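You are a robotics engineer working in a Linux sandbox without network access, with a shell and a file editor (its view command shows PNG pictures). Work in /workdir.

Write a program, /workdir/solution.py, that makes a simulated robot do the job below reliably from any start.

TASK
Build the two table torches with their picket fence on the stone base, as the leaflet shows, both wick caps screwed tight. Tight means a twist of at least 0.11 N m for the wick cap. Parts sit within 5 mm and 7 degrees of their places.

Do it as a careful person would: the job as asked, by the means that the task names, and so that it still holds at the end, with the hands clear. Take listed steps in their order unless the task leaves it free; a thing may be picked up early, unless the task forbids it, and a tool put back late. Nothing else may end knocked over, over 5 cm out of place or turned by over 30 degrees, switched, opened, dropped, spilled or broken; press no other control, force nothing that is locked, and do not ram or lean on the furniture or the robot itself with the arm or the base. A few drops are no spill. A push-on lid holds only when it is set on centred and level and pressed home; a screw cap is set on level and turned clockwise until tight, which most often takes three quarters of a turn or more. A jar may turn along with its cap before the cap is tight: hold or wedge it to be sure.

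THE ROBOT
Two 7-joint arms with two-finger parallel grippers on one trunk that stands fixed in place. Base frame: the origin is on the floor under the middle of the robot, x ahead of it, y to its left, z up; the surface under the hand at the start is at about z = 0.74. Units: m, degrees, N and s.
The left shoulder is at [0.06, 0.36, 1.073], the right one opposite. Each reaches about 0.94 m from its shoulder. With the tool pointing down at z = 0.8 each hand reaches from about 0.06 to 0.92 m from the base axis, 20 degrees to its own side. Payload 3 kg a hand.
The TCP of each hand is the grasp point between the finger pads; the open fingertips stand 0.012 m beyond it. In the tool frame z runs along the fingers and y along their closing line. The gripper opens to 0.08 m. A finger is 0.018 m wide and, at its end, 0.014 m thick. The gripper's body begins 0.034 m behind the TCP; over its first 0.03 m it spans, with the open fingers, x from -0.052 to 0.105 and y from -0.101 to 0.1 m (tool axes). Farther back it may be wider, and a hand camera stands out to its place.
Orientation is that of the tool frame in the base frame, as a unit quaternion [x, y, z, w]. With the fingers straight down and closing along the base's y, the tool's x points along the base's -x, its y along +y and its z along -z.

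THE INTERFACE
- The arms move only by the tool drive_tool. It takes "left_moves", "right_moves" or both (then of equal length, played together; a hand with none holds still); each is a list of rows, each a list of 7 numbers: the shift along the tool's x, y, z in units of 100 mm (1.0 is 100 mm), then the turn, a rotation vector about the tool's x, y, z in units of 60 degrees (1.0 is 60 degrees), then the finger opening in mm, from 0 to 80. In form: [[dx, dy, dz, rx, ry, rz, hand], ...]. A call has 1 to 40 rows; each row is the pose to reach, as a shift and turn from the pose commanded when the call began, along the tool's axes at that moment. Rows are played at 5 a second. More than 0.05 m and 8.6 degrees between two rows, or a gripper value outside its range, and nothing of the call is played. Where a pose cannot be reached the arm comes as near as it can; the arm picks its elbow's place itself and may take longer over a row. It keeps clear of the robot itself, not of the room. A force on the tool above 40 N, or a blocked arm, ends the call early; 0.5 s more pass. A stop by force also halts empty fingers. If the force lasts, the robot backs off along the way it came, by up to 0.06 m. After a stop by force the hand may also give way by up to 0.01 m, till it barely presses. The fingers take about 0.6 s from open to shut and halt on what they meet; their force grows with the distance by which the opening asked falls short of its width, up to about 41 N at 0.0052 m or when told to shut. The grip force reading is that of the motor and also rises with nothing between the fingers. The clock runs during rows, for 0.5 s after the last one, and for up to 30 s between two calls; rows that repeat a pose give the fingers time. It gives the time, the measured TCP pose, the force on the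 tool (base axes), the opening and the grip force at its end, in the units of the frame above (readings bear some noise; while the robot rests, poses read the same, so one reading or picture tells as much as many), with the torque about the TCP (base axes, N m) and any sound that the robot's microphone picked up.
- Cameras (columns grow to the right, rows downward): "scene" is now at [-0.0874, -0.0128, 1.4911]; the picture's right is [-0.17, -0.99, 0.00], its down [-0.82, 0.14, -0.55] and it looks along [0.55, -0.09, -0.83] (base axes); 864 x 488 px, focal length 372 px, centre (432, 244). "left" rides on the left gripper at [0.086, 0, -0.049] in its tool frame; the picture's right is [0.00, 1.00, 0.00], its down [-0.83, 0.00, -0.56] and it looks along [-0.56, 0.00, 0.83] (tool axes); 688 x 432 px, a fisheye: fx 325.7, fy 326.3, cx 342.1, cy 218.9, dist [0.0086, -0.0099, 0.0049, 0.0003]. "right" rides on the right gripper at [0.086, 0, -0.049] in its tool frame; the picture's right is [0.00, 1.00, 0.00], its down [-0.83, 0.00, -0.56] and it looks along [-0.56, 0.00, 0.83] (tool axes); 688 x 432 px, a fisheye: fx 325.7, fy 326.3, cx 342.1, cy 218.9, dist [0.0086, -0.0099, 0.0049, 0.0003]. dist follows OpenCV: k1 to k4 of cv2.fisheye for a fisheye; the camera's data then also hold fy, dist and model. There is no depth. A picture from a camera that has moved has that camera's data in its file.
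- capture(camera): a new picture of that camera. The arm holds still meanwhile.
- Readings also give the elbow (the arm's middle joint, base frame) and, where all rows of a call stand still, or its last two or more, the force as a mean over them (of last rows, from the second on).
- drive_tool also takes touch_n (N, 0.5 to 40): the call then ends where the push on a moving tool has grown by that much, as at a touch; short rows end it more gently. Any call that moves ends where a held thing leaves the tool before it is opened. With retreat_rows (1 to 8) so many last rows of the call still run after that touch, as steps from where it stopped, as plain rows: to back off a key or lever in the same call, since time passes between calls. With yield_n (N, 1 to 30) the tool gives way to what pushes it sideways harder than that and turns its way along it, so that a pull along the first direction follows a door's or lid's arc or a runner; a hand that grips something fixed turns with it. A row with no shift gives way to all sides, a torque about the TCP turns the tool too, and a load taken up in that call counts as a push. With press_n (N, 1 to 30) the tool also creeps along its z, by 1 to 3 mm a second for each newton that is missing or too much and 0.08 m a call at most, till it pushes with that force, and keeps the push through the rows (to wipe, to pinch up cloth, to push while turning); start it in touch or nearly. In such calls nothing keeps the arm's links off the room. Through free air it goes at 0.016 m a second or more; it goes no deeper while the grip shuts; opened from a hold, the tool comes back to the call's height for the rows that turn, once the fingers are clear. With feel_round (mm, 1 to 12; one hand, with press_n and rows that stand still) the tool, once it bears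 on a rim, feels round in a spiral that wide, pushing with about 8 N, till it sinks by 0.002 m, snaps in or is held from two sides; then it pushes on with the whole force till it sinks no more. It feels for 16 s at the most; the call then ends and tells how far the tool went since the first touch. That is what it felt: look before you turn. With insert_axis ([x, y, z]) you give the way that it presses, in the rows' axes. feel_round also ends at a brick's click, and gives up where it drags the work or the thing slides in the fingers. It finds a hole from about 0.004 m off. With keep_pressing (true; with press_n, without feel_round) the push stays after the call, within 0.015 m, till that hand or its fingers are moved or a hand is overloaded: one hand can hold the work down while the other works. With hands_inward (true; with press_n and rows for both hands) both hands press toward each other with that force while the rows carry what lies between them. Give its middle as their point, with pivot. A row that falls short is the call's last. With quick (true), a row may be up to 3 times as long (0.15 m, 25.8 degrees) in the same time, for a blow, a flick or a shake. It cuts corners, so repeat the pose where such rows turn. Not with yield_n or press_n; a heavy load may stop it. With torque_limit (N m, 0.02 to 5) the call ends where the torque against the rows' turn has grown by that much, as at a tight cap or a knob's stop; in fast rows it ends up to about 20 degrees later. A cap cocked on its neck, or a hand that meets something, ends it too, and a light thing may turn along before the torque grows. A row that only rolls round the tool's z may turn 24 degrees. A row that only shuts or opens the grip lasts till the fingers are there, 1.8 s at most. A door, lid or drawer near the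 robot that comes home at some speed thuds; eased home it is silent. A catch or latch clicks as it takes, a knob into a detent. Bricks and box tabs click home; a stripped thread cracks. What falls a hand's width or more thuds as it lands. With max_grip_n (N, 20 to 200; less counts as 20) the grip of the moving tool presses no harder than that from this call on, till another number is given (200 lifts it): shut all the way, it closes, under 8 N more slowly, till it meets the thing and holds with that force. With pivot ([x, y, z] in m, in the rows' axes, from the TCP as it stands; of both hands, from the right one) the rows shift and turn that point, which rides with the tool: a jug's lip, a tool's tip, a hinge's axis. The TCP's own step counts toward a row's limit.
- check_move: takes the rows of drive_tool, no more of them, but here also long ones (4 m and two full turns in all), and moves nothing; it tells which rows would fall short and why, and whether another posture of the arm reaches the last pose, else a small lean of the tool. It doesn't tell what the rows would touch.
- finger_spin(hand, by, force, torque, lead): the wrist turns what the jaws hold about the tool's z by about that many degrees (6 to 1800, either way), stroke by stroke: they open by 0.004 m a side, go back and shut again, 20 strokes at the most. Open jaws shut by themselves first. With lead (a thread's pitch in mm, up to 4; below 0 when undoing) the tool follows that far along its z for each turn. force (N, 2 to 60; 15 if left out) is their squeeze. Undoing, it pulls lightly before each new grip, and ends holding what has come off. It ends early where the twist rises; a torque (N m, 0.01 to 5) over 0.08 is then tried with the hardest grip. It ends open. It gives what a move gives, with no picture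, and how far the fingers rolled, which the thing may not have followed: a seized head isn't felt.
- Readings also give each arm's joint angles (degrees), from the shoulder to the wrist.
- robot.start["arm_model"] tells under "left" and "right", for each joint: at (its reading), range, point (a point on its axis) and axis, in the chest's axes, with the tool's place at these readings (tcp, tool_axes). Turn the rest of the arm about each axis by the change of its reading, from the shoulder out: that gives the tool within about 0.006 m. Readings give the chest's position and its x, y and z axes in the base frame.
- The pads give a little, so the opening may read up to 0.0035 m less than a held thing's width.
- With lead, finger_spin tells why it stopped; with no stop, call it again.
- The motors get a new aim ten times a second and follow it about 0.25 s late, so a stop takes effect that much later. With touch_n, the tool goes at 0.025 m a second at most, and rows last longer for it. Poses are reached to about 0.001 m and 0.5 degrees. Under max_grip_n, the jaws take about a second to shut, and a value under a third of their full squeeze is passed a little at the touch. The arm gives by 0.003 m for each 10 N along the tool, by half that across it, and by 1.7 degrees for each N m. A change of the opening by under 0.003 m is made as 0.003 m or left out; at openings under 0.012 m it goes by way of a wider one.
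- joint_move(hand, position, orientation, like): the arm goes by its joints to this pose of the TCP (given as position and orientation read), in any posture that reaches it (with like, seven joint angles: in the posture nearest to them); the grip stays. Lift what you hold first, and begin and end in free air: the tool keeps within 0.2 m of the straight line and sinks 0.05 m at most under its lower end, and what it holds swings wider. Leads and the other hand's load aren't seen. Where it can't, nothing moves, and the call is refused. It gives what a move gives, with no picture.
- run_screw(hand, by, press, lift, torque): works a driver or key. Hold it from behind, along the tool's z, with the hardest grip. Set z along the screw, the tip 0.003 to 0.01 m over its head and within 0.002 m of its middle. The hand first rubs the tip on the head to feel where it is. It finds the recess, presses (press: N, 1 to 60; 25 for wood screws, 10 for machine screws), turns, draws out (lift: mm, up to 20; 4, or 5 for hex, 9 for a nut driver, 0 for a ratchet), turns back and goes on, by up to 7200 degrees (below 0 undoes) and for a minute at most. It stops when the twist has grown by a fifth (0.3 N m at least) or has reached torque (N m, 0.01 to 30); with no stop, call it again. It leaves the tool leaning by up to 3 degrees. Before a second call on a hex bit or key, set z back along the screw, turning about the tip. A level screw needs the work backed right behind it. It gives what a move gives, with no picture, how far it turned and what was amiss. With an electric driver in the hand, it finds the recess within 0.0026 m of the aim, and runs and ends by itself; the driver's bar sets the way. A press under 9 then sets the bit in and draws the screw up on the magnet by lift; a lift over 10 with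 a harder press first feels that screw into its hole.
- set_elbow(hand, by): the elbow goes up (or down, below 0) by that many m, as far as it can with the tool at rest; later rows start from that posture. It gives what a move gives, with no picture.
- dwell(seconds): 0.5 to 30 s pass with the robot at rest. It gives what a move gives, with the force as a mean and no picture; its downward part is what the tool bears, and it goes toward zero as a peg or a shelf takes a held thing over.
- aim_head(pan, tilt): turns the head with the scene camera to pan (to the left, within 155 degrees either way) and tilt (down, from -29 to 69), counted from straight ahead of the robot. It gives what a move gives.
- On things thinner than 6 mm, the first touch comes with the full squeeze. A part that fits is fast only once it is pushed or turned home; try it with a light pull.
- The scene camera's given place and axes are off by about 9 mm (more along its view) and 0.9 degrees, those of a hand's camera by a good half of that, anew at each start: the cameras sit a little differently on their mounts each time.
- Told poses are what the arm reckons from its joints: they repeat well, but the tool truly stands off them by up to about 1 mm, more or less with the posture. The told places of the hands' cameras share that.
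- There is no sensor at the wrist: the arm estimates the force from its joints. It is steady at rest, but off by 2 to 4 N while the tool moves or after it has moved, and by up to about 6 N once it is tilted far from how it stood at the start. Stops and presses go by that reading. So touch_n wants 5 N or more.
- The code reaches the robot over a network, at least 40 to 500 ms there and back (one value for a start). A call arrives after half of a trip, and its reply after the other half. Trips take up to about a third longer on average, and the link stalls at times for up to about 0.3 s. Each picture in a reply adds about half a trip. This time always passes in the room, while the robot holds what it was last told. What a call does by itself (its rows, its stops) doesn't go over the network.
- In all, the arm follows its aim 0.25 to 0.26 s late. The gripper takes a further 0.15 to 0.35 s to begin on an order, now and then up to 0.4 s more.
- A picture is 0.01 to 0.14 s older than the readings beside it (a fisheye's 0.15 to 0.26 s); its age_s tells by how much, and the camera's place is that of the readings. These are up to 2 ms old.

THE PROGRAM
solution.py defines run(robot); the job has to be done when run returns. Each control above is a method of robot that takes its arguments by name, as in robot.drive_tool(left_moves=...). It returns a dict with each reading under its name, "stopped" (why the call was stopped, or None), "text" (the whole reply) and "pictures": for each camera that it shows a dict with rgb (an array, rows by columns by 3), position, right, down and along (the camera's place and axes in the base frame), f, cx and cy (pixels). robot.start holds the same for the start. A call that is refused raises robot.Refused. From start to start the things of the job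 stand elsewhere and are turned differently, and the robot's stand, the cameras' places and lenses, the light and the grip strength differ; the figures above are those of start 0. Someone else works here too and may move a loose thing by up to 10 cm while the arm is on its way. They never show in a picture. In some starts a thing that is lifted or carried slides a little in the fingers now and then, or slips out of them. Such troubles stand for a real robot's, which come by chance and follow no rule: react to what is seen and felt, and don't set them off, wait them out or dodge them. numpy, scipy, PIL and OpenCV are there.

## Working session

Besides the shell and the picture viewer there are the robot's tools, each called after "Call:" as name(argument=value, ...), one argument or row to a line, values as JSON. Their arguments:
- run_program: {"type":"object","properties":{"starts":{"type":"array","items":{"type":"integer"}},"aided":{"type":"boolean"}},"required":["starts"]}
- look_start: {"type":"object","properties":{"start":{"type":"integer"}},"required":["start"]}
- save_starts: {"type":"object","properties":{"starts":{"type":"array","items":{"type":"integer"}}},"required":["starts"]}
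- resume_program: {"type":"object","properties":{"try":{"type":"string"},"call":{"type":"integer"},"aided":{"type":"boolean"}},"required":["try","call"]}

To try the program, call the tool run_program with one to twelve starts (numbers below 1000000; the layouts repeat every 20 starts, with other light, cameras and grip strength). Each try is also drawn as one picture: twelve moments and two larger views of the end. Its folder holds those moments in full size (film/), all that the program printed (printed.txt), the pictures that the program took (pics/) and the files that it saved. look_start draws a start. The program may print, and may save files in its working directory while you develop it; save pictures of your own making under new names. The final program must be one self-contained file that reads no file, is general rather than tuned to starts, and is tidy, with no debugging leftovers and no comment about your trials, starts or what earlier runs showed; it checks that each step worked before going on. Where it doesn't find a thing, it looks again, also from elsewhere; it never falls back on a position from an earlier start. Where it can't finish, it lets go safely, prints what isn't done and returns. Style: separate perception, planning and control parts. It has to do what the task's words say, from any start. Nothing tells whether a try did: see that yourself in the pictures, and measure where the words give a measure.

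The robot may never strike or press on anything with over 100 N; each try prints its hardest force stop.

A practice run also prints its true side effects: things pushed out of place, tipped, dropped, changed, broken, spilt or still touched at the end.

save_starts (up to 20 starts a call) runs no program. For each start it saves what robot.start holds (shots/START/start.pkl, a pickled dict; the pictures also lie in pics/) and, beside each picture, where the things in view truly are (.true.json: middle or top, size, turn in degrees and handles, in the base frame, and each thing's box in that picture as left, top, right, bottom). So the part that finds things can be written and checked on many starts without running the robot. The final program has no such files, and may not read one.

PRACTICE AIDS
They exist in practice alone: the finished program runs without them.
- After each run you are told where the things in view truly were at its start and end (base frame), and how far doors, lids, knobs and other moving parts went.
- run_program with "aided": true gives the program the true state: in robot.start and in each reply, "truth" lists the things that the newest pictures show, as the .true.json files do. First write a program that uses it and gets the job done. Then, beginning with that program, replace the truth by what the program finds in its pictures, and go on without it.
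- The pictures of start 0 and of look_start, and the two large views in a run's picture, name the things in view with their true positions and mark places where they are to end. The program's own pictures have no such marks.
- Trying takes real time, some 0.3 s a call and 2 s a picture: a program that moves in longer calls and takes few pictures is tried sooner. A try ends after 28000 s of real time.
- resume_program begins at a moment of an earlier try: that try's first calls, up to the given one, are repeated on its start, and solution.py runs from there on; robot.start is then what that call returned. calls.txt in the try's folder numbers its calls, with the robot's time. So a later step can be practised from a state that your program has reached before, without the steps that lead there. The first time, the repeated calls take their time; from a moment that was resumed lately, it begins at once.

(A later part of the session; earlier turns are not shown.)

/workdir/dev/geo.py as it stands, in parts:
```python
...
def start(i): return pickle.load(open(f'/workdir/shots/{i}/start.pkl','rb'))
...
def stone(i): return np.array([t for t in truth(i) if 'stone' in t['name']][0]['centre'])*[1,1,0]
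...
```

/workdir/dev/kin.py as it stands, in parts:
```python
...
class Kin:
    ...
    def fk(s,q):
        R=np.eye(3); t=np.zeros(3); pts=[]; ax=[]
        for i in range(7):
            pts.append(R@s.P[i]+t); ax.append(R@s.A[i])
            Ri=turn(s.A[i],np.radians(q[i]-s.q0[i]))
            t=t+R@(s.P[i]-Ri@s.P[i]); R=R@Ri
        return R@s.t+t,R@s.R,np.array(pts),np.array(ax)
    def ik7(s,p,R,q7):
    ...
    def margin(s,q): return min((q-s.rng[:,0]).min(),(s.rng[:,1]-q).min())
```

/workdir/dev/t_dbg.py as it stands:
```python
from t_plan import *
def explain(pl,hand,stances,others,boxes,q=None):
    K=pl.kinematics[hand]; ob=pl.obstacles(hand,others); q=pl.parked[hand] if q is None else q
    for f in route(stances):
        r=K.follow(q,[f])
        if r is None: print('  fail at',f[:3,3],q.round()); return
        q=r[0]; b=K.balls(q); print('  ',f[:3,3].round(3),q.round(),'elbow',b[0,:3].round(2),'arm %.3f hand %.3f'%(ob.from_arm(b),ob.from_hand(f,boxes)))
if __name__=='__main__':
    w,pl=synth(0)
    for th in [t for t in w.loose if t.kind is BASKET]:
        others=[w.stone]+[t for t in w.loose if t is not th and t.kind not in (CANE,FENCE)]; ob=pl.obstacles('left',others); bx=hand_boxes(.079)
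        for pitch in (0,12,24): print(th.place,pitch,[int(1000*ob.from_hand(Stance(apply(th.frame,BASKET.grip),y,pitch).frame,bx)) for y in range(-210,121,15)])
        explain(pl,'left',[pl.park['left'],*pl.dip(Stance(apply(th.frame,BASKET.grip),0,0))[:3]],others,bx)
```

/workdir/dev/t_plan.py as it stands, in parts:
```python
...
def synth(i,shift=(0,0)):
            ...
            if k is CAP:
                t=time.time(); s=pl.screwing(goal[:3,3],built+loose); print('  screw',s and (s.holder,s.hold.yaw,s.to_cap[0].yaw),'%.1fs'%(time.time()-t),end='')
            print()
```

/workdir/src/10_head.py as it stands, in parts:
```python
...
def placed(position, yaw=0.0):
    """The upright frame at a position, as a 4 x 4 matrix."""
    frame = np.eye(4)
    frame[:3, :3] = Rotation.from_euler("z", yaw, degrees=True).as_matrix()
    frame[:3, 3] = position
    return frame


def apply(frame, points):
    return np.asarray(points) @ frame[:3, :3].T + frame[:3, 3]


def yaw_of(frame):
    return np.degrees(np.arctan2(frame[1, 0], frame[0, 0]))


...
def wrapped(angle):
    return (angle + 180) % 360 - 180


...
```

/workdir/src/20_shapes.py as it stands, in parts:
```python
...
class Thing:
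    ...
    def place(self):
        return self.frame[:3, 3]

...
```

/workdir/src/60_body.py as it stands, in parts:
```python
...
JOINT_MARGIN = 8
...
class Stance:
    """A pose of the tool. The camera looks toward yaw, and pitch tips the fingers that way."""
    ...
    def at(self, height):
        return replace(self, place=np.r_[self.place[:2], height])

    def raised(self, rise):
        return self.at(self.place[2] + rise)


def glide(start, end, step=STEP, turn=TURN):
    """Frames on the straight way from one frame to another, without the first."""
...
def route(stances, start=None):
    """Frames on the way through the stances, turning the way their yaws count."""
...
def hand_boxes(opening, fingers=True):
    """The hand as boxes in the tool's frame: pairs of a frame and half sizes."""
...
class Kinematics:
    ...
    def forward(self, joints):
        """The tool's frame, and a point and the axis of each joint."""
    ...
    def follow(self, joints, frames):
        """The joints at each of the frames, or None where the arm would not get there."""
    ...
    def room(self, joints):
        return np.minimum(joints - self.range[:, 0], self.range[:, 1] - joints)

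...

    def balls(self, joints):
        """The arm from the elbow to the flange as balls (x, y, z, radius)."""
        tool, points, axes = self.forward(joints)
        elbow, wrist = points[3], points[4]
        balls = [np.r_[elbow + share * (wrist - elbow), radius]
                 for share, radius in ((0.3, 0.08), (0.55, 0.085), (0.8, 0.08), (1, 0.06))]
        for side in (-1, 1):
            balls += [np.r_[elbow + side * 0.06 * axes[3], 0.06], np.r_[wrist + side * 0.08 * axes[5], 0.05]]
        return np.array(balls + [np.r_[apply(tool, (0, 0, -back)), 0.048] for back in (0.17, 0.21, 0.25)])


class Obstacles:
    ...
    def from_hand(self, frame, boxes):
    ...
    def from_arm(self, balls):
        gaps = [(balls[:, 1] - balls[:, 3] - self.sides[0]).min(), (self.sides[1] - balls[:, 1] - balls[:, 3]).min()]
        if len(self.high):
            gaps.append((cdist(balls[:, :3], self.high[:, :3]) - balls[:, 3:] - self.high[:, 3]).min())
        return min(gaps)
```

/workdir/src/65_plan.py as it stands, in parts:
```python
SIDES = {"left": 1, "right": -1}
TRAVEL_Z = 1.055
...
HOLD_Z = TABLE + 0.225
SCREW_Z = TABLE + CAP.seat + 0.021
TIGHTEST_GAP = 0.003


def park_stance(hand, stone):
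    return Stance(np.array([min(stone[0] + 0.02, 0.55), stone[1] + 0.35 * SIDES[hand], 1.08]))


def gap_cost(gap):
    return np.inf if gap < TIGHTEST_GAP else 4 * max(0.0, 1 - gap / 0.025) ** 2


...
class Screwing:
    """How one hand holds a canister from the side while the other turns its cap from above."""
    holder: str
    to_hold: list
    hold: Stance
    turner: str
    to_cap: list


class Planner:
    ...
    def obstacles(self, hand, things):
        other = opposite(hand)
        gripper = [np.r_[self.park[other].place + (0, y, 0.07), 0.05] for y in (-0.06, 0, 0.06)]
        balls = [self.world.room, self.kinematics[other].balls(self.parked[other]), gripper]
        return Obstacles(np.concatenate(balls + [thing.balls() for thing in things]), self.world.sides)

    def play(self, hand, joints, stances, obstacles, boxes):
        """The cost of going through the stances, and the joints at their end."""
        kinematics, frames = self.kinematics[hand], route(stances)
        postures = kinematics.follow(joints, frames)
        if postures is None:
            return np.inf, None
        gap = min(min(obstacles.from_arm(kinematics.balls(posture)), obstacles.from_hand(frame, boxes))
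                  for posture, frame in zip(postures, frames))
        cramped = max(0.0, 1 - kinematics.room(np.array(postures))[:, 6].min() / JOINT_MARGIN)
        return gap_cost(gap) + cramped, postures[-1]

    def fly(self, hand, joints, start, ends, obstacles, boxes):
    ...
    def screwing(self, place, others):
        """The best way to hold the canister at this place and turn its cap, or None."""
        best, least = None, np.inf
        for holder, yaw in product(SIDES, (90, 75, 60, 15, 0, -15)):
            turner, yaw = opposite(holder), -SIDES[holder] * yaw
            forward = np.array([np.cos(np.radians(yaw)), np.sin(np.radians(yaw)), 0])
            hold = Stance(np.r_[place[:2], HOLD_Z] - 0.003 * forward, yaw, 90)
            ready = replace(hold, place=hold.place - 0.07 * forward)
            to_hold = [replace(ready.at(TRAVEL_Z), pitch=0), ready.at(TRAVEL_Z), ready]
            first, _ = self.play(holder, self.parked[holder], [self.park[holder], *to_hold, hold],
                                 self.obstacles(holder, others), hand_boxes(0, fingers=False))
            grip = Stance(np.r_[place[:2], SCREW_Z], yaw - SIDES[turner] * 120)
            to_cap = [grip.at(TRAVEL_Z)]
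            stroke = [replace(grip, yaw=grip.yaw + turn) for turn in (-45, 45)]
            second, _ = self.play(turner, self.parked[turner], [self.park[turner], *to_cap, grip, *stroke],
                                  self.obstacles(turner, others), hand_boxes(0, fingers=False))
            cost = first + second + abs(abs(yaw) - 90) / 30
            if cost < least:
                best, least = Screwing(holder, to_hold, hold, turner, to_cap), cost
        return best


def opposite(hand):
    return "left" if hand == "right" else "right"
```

```bash
cd /workdir/dev; python3 - <<'EOF'
from t_dbg import *
from kin import Kin
w,pl=synth(18); st=start(18)
for h,pt,yaws in (('right',(.75,.05),(15,0)),('right',(.68,.10),(15,)),('left',(.75,-.09),(-15,))):
    k=Kin(st,h)
    for yaw in yaws:
        F=Stance(np.r_[pt,HOLD_Z],yaw,90).frame; print(h,pt,yaw)
        for q7 in range(-205,119,10):
            for q in k.ik7(F[:3,3],F[:3,:3],q7):
                if k.margin(q)>3 and q[1]>0: print('   ',q.round(),k.margin(q).round(),k.fk(q)[2][3].round(2))
EOF
```

```text
right (0.75, 0.05) 15
    [  20.   41.   16.   96. -158.   51. -205.] 4.0 [ 0.3  -0.25  1.26]
    [  39.   40.   -6.   94. -153.   47. -195.] 11.0 [ 0.27 -0.2   1.26]
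    [  56.   44.  -26.   93. -149.   41. -185.] 15.0 [ 0.24 -0.16  1.25]
    [  68.   51.  -43.   91. -146.   36. -175.] 18.0 [ 0.22 -0.12  1.23]
    [  77.   59.  -55.   90. -143.   30. -165.] 21.0 [ 0.19 -0.09  1.19]
    [  82.   68.  -65.   88. -142.   25. -155.] 22.0 [ 0.18 -0.07  1.16]
    [  85.   76.  -72.   86. -142.   20. -145.] 22.0 [ 0.17 -0.06  1.12]
    [  86.   84.  -78.   84. -144.   16. -135.] 15.0 [ 0.16 -0.05  1.09]
    [  87.   90.  -83.   82. -146.   12. -125.] 9.0 [ 0.16 -0.05  1.06]
    [  87.   96.  -87.   80. -150.   10. -115.] 3.0 [ 0.16 -0.05  1.04]
right (0.75, 0.05) 0
    [  54.   45.  -21.   91. -125.   47. -205.] 4.0 [ 0.25 -0.15  1.24]
    [  75.   58.  -52.   88. -112.   31. -195.] 14.0 [ 0.2  -0.09  1.2 ]
    [ 74.  93. -66.  59. 118. -27. -35.] 6.0 [ 0.22 -0.08  1.02]
right (0.68, 0.1) 15
    [  33.   36.   10.  103. -149.   56. -205.] 4.0 [ 0.27 -0.21  1.28]
    [  56.   38.  -17.  101. -143.   49. -195.] 14.0 [ 0.22 -0.16  1.27]
    [  74.   44.  -39.   99. -138.   41. -185.] 24.0 [ 0.18 -0.12  1.25]
    [  86.   54.  -54.   97. -134.   33. -175.] 30.0 [ 0.15 -0.08  1.22]
    [  92.   65.  -66.   95. -132.   25. -165.] 32.0 [ 0.12 -0.06  1.18]
    [  96.   75.  -74.   93. -131.   18. -155.] 24.0 [ 0.11 -0.04  1.13]
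    [  97.   83.  -80.   91. -133.   13. -145.] 16.0 [ 0.1  -0.04  1.1 ]
    [  98.   90.  -84.   88. -136.    8. -135.] 9.0 [ 0.1  -0.04  1.07]
    [  97.   95.  -87.   86. -140.    5. -125.] 4.0 [ 0.1  -0.04  1.04]
    [ 93.  93. -73. 101.  38. -29.  55.] 4.0 [ 0.12 -0.04  1.03]
left (0.75, -0.09) -15
    [  30.   44.    7.   89. -152.   48. -205.] 4.0 [0.3  0.21 1.24]
    [  48.   45.  -15.   87. -146.   42. -195.] 14.0 [0.26 0.17 1.24]
    [  63.   51.  -35.   86. -141.   36. -185.] 23.0 [0.23 0.13 1.22]
    [  73.   59.  -50.   83. -137.   29. -175.] 27.0 [0.21 0.09 1.19]
    [  79.   68.  -62.   81. -134.   22. -165.] 30.0 [0.19 0.07 1.16]
    [  83.   77.  -72.   79. -132.   16. -155.] 22.0 [0.18 0.06 1.12]
    [  84.   85.  -80.   76. -133.   11. -145.] 14.0 [0.17 0.05 1.09]
    [  84.   92.  -86.   74. -135.    6. -135.] 7.0 [0.17 0.05 1.06]
    [ 79.  92. -70.  84.  42. -29.  45.] 4.0 [0.2  0.07 1.03]
    [ 80.  96. -75.  86.  37. -27.  55.] 3.0 [0.19 0.07 1.02]
```

```bash
cd /workdir; python3 - <<'EOF'
p='src/65_plan.py'; s=open(p).read()
s=s.replace('''    holder: str
    to_hold: list
    hold: Stance
    turner: str
    to_cap: list
''','''    holder: str
    postures: list
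    ready: Stance
    turner: str
    grip: Stance
''').replace('''canister from the side while the other turns its cap from above."""''','''canister, lying level, while the other turns its cap from above."""''')
s=s.replace('''        kinematics, frames = self.kinematics[hand], route(stances)
        postures = kinematics.follow(joints, frames)
        if postures is None:
            return np.inf, None
        gap = min(min(obstacles.from_arm(kinematics.balls(posture)), obstacles.from_hand(frame, boxes))
                  for posture, frame in zip(postures, frames))
        cramped = max(0.0, 1 - kinematics.room(np.array(postures))[:, 6].min() / JOINT_MARGIN)
        return gap_cost(gap) + cramped, postures[-1]
''','''        postures = self.kinematics[hand].follow(joints, route(stances))
        return (np.inf, None) if postures is None else (self.cost(hand, postures, obstacles, boxes), postures[-1])

    def cost(self, hand, postures, obstacles, boxes):
        kinematics, gap = self.kinematics[hand], np.inf
        for joints in postures:
            tool, balls = kinematics.body(joints)
            gap = min(gap, obstacles.from_arm(balls), obstacles.from_hand(tool, boxes))
        return gap_cost(gap) + max(0.0, 1 - kinematics.room(np.array(postures))[:, 6].min() / JOINT_MARGIN)
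''')
s=s.replace("self.kinematics[other].balls(self.parked[other])","self.kinematics[other].body(self.parked[other])[1]")
a=s.index("        best, least = None, np.inf\n"); b=s.index("def opposite")
s=s[:a]+'''        best, least, body = None, np.inf, hand_boxes(0, fingers=False)
        for holder, (bearing, like) in product(SIDES, HOLDS):
            turner, yaw = opposite(holder), -SIDES[holder] * bearing
            kinematics, obstacles = self.kinematics[holder], self.obstacles(holder, others)
            hold = Stance(np.r_[place[:2], HOLD_Z], yaw, 90)
            ready = replace(hold, place=hold.place - HOLD_WAY * hold.frame[:3, 2])
            high = ready.raised(0.16)
            postures = kinematics.follow(np.array(like, float), glide(kinematics.forward(like)[0], high.frame))
            if postures is None:
                continue
            swing = np.linspace(self.parked[holder], postures[-1], 25)
            grip = Stance(np.r_[place[:2], SCREW_Z], yaw - SIDES[turner] * 120)
            strokes = [replace(grip, yaw=grip.yaw + turn) for turn in (-45, 45)]
            cost = (abs(bearing - 90) / 30 + self.cost(holder, swing, obstacles, body)
                    + self.play(holder, swing[-1], [high, ready, hold], obstacles, body)[0]
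                    + self.play(turner, self.parked[turner], [self.park[turner], grip.at(TRAVEL_Z), grip, *strokes],
                                self.obstacles(turner, others), body)[0])
            if cost < least:
                best, least = Screwing(holder, list(swing[::8]), ready, turner, grip), cost
        return best


'''+s[b:]
s=s.replace("TIGHTEST_GAP = 0.003\n",'''TIGHTEST_GAP = 0.003
HOLD_WAY = 0.07
# Bearings at which a level hand can take a canister, each with a posture of the arm near it.
FROM_SIDE, FROM_FRONT = (20, 10, -10, 135, 100, 85, -150), (60, 42, -30, 95, -143, 43, -185)
HOLDS = ((90, FROM_SIDE), (75, FROM_SIDE), (12, FROM_FRONT), (4, FROM_FRONT))
''')
open(p,'w').write(s)
p='src/60_body.py'; s=open(p).read()
s=s.replace('''    def balls(self, joints):
        """The arm from the elbow to the flange as balls (x, y, z, radius)."""''','''    def body(self, joints):
        """The tool's frame, and the arm from the elbow to the flange as balls (x, y, z, radius)."""''')
s=s.replace("        return np.array(balls + [np.r_[apply(tool, (0, 0, -back)), 0.048] for back in (0.17, 0.21, 0.25)])","        balls += [np.r_[apply(tool, (0, 0, -back)), 0.048] for back in (0.17, 0.21, 0.25)]\n        return tool, np.array(balls)")
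open(p,'w').write(s)
p='dev/t_dbg.py'; s=open(p).read()
open(p,'w').write(s.replace("K.balls(q)","K.body(q)[1]").replace("b[0,:3]","K.forward(q)[1][3]"))
p='dev/t_plan.py'; s=open(p).read()
open(p,'w').write(s.replace("(s.holder,s.hold.yaw,s.to_cap[0].yaw)","(s.holder,s.ready.yaw,s.grip.yaw)"))
EOF
cd dev; python3 - <<'EOF'
from t_dbg import *
for i,sh in ((0,(0,0)),(1,(0,0)),(2,(0,0)),(2,(.05,0)),(2,(.1,0)),(18,(0,0)),(18,(0,.05)),(18,(.03,.05))):
  w,pl=synth(i,sh); built=[w.stone,Thing(FENCE,w.stone.frame@placed([0,0,FENCE.seat]))]+[Thing(k,w.stone.frame@placed([0,y,k.seat])) for k in (CANE,BASKET,CANISTER,CAP) for y in (-.07,.07)]
  for th in built[-2:]:
    s=pl.screwing(th.place,built)
    if not s: print(th.place,None); continue
    K=pl.kinematics[s.holder]; ob=pl.obstacles(s.holder,built); bx=hand_boxes(.06); sw=np.linspace(s.postures[0],s.postures[-1],25)
    q=K.follow(sw[-1],route([s.ready.raised(.16),s.ready,replace(s.ready,place=np.r_[th.place[:2],HOLD_Z])]))[-1]
    print(th.place[:2],s.holder,s.ready.yaw,q.round(),'swing gaps arm %.3f hand %.3f'%(min(ob.from_arm(K.body(x)[1]) for x in sw),min(ob.from_hand(K.body(x)[0],bx) for x in sw)),'hold %.3f %.3f'%(ob.from_arm(K.body(q)[1]),ob.from_hand(K.body(q)[0],hand_boxes(0,False))),'minz %.2f'%min(K.body(x)[0][2,3] for x in sw))
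EOF
```

```text
[ 0.45 -0.09] right 90 [  21.   11.  -11.  147.  100.   88. -157.] swing gaps arm 0.072 hand 0.097 hold 0.097 0.008 minz 1.05
[0.45 0.05] left -90 [  24.   11.   -8.  145.  106.   85. -157.] swing gaps arm 0.102 hand 0.047 hold 0.050 0.008 minz 1.05
[ 0.45 -0.04] right 90 [  24.   12.   -7.  145.  107.   84. -157.] swing gaps arm 0.029 hand 0.096 hold 0.097 0.008 minz 1.05
[0.45 0.1 ] left -90 [  20.   10.  -12.  147.   99.   89. -157.] swing gaps arm 0.104 hand 0.044 hold 0.049 0.008 minz 1.05
[ 0.6  -0.04] right 90 [  20.   29.   -8.  118.  103.   86. -146.] swing gaps arm 0.048 hand 0.096 hold 0.097 0.008 minz 1.05
[0.6 0.1] left -90 [  17.   28.  -11.  120.   98.   91. -147.] swing gaps arm 0.104 hand 0.080 hold 0.069 0.008 minz 1.05
[ 0.65 -0.04] right 90 [  19.   35.   -8.  108.  103.   86. -142.] swing gaps arm 0.048 hand 0.097 hold 0.097 0.008 minz 1.06
[0.65 0.1 ] left -90 [  15.   34.  -11.  110.   99.   91. -143.] swing gaps arm 0.104 hand 0.097 hold 0.078 0.008 minz 1.05
[ 0.7  -0.04] right 90 [  18.   41.   -9.   96.  102.   86. -137.] swing gaps arm 0.048 hand 0.097 hold 0.097 0.008 minz 1.06
[0.7 0.1] right 12 [  65.   44.  -29.   96. -135.   43. -193.] swing gaps arm 0.048 hand 0.061 hold 0.097 0.008 minz 1.08
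[ 0.75 -0.09] left -12 [  59.   49.  -29.   86. -137.   39. -192.] swing gaps arm 0.117 hand 0.074 hold 0.097 0.008 minz 1.08
[0.75 0.05] right 12 [  59.   45.  -30.   92. -143.   40. -187.] swing gaps arm 0.077 hand 0.073 hold 0.097 0.008 minz 1.08
[ 0.75 -0.04] left -12 [  59.   45.  -30.   94. -144.   41. -186.] swing gaps arm 0.128 hand 0.074 hold 0.097 0.008 minz 1.08
[0.75 0.1 ] right 12 [  59.   50.  -29.   84. -136.   38. -194.] swing gaps arm 0.049 hand 0.073 hold 0.097 0.008 minz 1.08
[ 0.78   -0.04    0.9735] None
[0.78 0.1 ] right 12 [  55.   54.  -28.   76. -135.   35. -195.] swing gaps arm 0.049 hand 0.081 hold 0.097 0.008 minz 1.08
```

```bash
cd /workdir; sed -i 's/\[self.park\[turner\], grip.at(TRAVEL_Z), grip, \*strokes\]/[self.park[turner], grip.raised(0.045), grip, *strokes]/' src/65_plan.py; cd dev; (python3 t_plan.py 0 1 2 3 4 5 6 7 8 9 > /tmp/p1.txt &  python3 t_plan.py 10 11 12 13 14 15 16 17 18 19 > /tmp/p2.txt; wait); cat /tmp/p1.txt /tmp/p2.txt | awk '/^start/ || /NONE/ || /None/ || !/pitch   0/ || (/cost [2-9]/ && !/fence.*cost 4/) || /via (1|.1|..1)/ || /fence.*yaw +-?[0-9]+ +(270|-270)/' | cut -c1-130
```

```text
start 0 [ 0.45 -0.02] 9 [  1. -24.  -2. 142.  -1.  62.  -1.]
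     fence [-0.13  0.09]  left pitch   0 yaw  -76  -90 cost 3.92 via 000 0.1s
    basket [-0.13  0.3 ]  left pitch -24 yaw    0    0 cost 1.58 via 000 3.8s
    basket [0.09 0.24]  left pitch  12 yaw   15   15 cost 2.10 via 000 2.0s
  canister [-0.07 -0.27] right pitch -12 yaw    0    0 cost 0.96 via 000 1.4s
       cap [-0.09 -0.39] right pitch -12 yaw    0    0 cost 0.96 via 000 0.5s  screw ('right', 90, -30) 0.3s
start 1 [0.45 0.03] 9 [  7. -24.  -2. 142.  -1.  62.   6.]
     fence [-0.15  0.01]  left pitch   0 yaw  -86   90 cost 5.25 via 000 0.6s
    basket [-0.14  0.26]  left pitch -24 yaw    0  -15 cost 1.64 via 000 4.1s
  canister [-0.14 -0.21] right pitch -12 yaw   15    0 cost 1.14 via 000 1.9s
start 2 [0.6  0.03] 9 [  3. -10.   1. 129.   0.  61.   4.]
start 3 [ 0.5  -0.02] 9 [  1. -15.  -2. 134.  -1.  61.  -1.]
     fence [-0.12  0.02] right pitch   0 yaw   84  -90 cost 5.74 via 010 0.4s
    basket [-0.11  0.32]  left pitch -12 yaw   30    0 cost 1.09 via 000 1.1s
       cap [-0.18 -0.32] right pitch -24 yaw    0    0 cost 1.61 via 000 3.6s  screw ('left', -90, 30) 0.5s
start 4 [0.6  0.03] 9 [  3. -10.   2. 129.   0.  61.   4.]
     fence [-0.13 -0.13] right pitch   0 yaw  -80   90 cost 6.92 via 000 0.5s
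  canister [0.17 0.07]  left pitch   0 yaw    0  -15 cost 1.81 via 100 2.0s
start 5 [ 0.45 -0.02] 9 [  4. -25.  -5. 143.  -2.  62.   1.]
      cane [0.12 0.21]  left pitch  12 yaw   45    0 cost 2.84 via 000 0.7s
       cap [ 0.1  -0.14] NONE 0.8s  screw ('left', -90, 30) 0.4s
       cap [-0.06 -0.31] right pitch -12 yaw    0    0 cost 0.95 via 000 1.3s  screw ('right', 90, -30) 0.3s
start 6 [0.6  0.03] 9 [  3. -10.   1. 129.   0.  61.   4.]
start 7 [ 0.55 -0.02] 9 [  8. -10.  -9. 129.  -2.  61.   0.]
     fence [-0.17  0.  ] right pitch   0 yaw   84   90 cost 3.98 via 000 0.2s
start 8 [0.55 0.03] 9 [  4. -10.   0. 128.   0.  61.   5.]
     fence [-0.14 -0.12] right pitch   0 yaw   83   90 cost 3.92 via 000 0.2s
  canister [-0.17 -0.3 ] right pitch -12 yaw    0    0 cost 0.98 via 000 1.4s
start 9 [0.5  0.03] 9 [ 11. -15.  -6. 134.  -2.  61.   6.]
     fence [-0.14 -0.12] right pitch   0 yaw   65   90 cost 3.87 via 000 0.1s
    basket [-0.1   0.32]  left pitch -12 yaw    0  -15 cost 1.02 via 000 0.7s
       cap [0.12 0.02] NONE 2.0s  screw ('left', -90, 30) 0.4s
start 10 [0.5  0.03] 9 [  4. -15.   1. 134.   0.  61.   5.]
    basket [-0.15  0.21]  left pitch -12 yaw    0    0 cost 1.00 via 000 2.1s
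start 11 [ 0.55 -0.02] 9 [  0. -10.  -1. 129.  -0.  61.  -1.]
start 12 [0.5  0.03] 9 [  4. -15.   1. 134.   0.  61.   5.]
     fence [-0.13 -0.08] right pitch   0 yaw   71  -90 cost 6.75 via 010 0.4s
start 13 [0.55 0.03] 9 [  4. -10.   1. 129.   0.  61.   5.]
     fence [-0.12 -0.1 ] right pitch   0 yaw   80   90 cost 3.93 via 000 0.1s
    basket [0.12 0.08]  left pitch -12 yaw  -30  -15 cost 1.32 via 000 1.9s
       cap [ 0.12 -0.17] right pitch  12 yaw    0    0 cost 1.63 via 000 0.7s  screw ('left', -90, 30) 0.4s
start 14 [0.6  0.03] 9 [  7. -10.  -2. 128.  -0.  61.   5.]
      cane [0.04 0.23]  left pitch  12 yaw  -15    0 cost 1.05 via 000 0.6s
     fence [-0.12 -0.12] right pitch   0 yaw   98   90 cost 3.92 via 000 0.2s
start 15 [ 0.55 -0.02] 9 [  1. -10.  -2. 129.  -0.  61.  -1.]
     fence [-0.13 -0.01]  left pitch   0 yaw  -82  -90 cost 3.99 via 000 0.1s
  canister [ 0.08 -0.16] right pitch   0 yaw  -15    0 cost 1.19 via 100 1.1s
start 16 [0.6  0.03] 9 [  4. -10.   0. 129.   0.  61.   5.]
     fence [-0.12 -0.04] right pitch   0 yaw   84   90 cost 3.96 via 000 0.1s
start 17 [0.5  0.03] 9 [  3. -15.   1. 134.   0.  61.   5.]
     fence [-0.12 -0.13] right pitch   0 yaw -101   90 cost 5.49 via 000 0.5s
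    basket [-0.11  0.29]  left pitch -12 yaw    0    0 cost 0.97 via 000 1.5s
    basket [0.16 0.14]  left pitch  24 yaw   30   15 cost 4.72 via 000 7.6s
       cap [ 0.04 -0.17] NONE 0.6s  screw ('left', -90, 30) 0.4s
start 18 [ 0.75 -0.02] 9 [  0. -10.  -1. 129.  -0.  61.  -1.]
      cane [0.03 0.22]  left pitch  24 yaw    0    0 cost 1.62 via 000 0.3s
    basket [-0.13  0.22]  left pitch  24 yaw    0   15 cost 1.63 via 000 0.9s
  canister [-0.15 -0.24] right pitch  12 yaw    0    0 cost 0.96 via 000 0.4s
       cap [-0.11 -0.16] right pitch  12 yaw    0    0 cost 1.00 via 000 0.5s  screw ('right', 12, -108) 0.4s
start 19 [0.6  0.03] 9 [  7. -10.  -2. 129.  -0.  61.   5.]
     fence [-0.15  0.05]  left pitch   0 yaw  -94  -90 cost 3.97 via 000 0.1s
       cap [-0.03 -0.43] right pitch -12 yaw   60   15 cost 1.45 via 000 1.8s  screw ('right', 90, -30) 0.4s
```

```bash
cd /workdir/dev; python3 - <<'EOF'
from t_dbg import *
for i in (1,3,4,12,17):
    w,pl=synth(i); th=[t for t in w.loose if t.kind is FENCE][0]; goal=w.stone.frame@placed([0,0,FENCE.seat])
    oth=[w.stone]+[Thing(CANE,w.stone.frame@placed([0,y,CANE.seat])) for y in (-.07,.07)]+[t for t in w.loose if t.kind not in (CANE,FENCE)]
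    print(i,th.place,yaw_of(th.frame).round())
    for h in SIDES:
      ob=pl.obstacles(h,oth); K=pl.kinematics[h]
      for gy in yaw_of(th.frame)+np.arange(-450,451,180):
        for ry in (-270,-90,90,270):
            if abs(wrapped(ry-gy+yaw_of(th.frame)))>1 or abs(ry-gy)>250 or not -130<-SIDES[h]*gy<290 or not -130<-SIDES[h]*ry<290: continue
            g=Stance(apply(th.frame,FENCE.grip),gy); r=Stance(apply(goal,FENCE.grip),ry)
            P=K.follow(pl.parked[h],route([pl.park[h],*pl.dip(g),*pl.dip(r),pl.park[h]]))
            if P is None: print('   ',h,round(gy),ry,'no'); continue
            P=np.array(P); E=np.array([K.forward(q)[1][3] for q in P])
            print('   ',h,round(gy),ry,'q7',P[:,6].min().round(),P[:,6].max().round(),'q5',P[:,4].min().round(),P[:,4].max().round(),'elbow y',E[:,1].min().round(2),E[:,1].max().round(2),'z',E[:,2].min().round(2),'arm gap %.3f'%min(ob.from_arm(K.body(q)[1]) for q in P),'grasp gap %.3f'%ob.from_hand(g.frame,hand_boxes(.038)),'end',P[-1].round())
EOF
```

```text
1 [0.299  0.0399 0.74  ] -176.0
    left -266 -90 no
    left -86 -270 no
    left -86 90 q7 -42.0 119.0 q5 -12.0 37.0 elbow y 0.17 0.39 z 1.33 arm gap 0.088 grasp gap 0.028 end [-17. -25.  13. 142.   6.  62.  -8.]
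    left 94 -90 q7 -53.0 119.0 q5 -18.0 49.0 elbow y 0.18 0.36 z 1.34 arm gap 0.088 grasp gap 0.028 end [-21. -26.  17. 143.   8.  62. -10.]
    right -86 90 q7 -44.0 119.0 q5 -31.0 52.0 elbow y -0.37 -0.14 z 1.31 arm gap 0.041 grasp gap 0.028 end [-33. -30.  35. 142.  19.  65. -10.]
    right 94 -90 no
    right 94 270 no
    right 274 90 no
3 [0.378  0.0012 0.74  ] 174.0
    left -276 -90 no
    left -96 -270 no
    left -96 90 no
    left 84 -90 no
    right -96 90 q7 -51.0 119.0 q5 -34.0 53.0 elbow y -0.36 -0.13 z 1.3 arm gap 0.088 grasp gap 0.018 end [-49. -22.  44. 134.  17.  63. -15.]
    right 84 -90 no
    right 84 270 no
    right 264 90 no
4 [ 0.469  -0.0983  0.74  ] -170.0
    left -260 -90 q7 -209.0 -0.0 q5 -17.0 0.0 elbow y 0.21 0.37 z 1.28 arm gap 0.058 grasp gap 0.008 end [ 12. -11. -13. 129.  -3.  61.  -0.]
    left -80 -270 q7 -209.0 10.0 q5 -63.0 1.0 elbow y 0.2 0.44 z 1.21 arm gap 0.058 grasp gap 0.008 end [-125.   18.  126.  128.  -16.   63.   10.]
    left -80 90 q7 -30.0 119.0 q5 -14.0 14.0 elbow y 0.2 0.4 z 1.28 arm gap 0.058 grasp gap 0.008 end [ 37. -13. -37. 129.  -9.  62.   4.]
    left 100 -90 no
    right -80 90 q7 -48.0 119.0 q5 -17.0 4.0 elbow y -0.35 -0.25 z 1.28 arm gap 0.053 grasp gap 0.008 end [ -3. -10.   7. 129.   2.  61.   4.]
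    right 100 -90 q7 -69.0 119.0 q5 -12.0 24.0 elbow y -0.41 -0.15 z 1.27 arm gap -0.007 grasp gap 0.008 end [ 53. -14. -46. 128. -12.  62.  14.]
    right 100 270 q7 -209.0 -1.0 q5 -56.0 28.0 elbow y -0.38 -0.22 z 1.21 arm gap 0.039 grasp gap 0.008 end [-69. -28.  67. 127.  28.  67. -17.]
    right 280 90 no
12 [ 0.3681 -0.0503  0.74  ] 161.0
    left -289 -90 no
    left -109 -270 no
    left -109 90 no
    left 71 -90 no
    right -109 90 q7 -42.0 119.0 q5 -42.0 67.0 elbow y -0.36 -0.12 z 1.29 arm gap 0.049 grasp gap 0.010 end [-55. -27.  54. 133.  24.  66. -14.]
    right 71 -90 no
    right 71 270 q7 -209.0 17.0 q5 -48.0 6.0 elbow y -0.44 -0.26 z 1.28 arm gap -0.033 grasp gap 0.010 end [-129.   21.  137.  133.  -16.   63.   17.]
    right 251 90 q7 -209.0 7.0 q5 -3.0 1.0 elbow y -0.39 -0.23 z 1.32 arm gap 0.028 grasp gap 0.010 end [ 16. -16. -10. 134.  -3.  61.   7.]
17 [ 0.379  -0.0966  0.74  ] 169.0
    left -281 -90 no
    left -101 -270 no
    left -101 90 q7 -46.0 119.0 q5 -10.0 41.0 elbow y 0.15 0.37 z 1.31 arm gap 0.053 grasp gap 0.019 end [-29. -17.  25. 134.   8.  62.  -9.]
    left 79 -90 no
    right -101 90 q7 -42.0 119.0 q5 -32.0 43.0 elbow y -0.36 -0.19 z 1.31 arm gap 0.050 grasp gap 0.019 end [-32. -19.  35. 134.  12.  62.  -5.]
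    right 79 -90 q7 -46.0 119.0 q5 -8.0 44.0 elbow y -0.36 -0.12 z 1.29 arm gap 0.047 grasp gap 0.019 end [ 149.   18. -147.  134.   11.   62.   -4.]
    right 79 270 q7 -209.0 17.0 q5 -48.0 5.0 elbow y -0.44 -0.28 z 1.28 arm gap -0.033 grasp gap 0.019 end [-129.   21.  137.  133.  -16.   63.   17.]
    right 259 90 no
```

```bash
cd /workdir; ls . src dev runs; wc -l src/*.py
```

```text
.:
dev
pics
runs
shots
solution.py
src
start0
view

dev:
base.py
dims.py
exp.py
geo.py
kin.py
lib.py
sheet.py
t_cal.py
t_cls.py
t_col.py
t_dbg.py
t_edge.py
t_plan.py
t_pred.py
t_rect.py
t_search.py
t_tint.py

runs:
002_start18
003_start0
004_start0
005_start3
006_start3
007_start3
008_start10
009_start10
010_start10
011_start10
012_start10
013_start0
013_start11
013_start17
013_start18
013_start4
013_start5
013_start7
013_start9

src:
10_head.py
20_shapes.py
30_view.py
35_fit.py
40_search.py
60_body.py
65_plan.py
   53 src/10_head.py
  151 src/20_shapes.py
  115 src/30_view.py
   91 src/35_fit.py
   81 src/40_search.py
  157 src/60_body.py
  156 src/65_plan.py
  804 total
```

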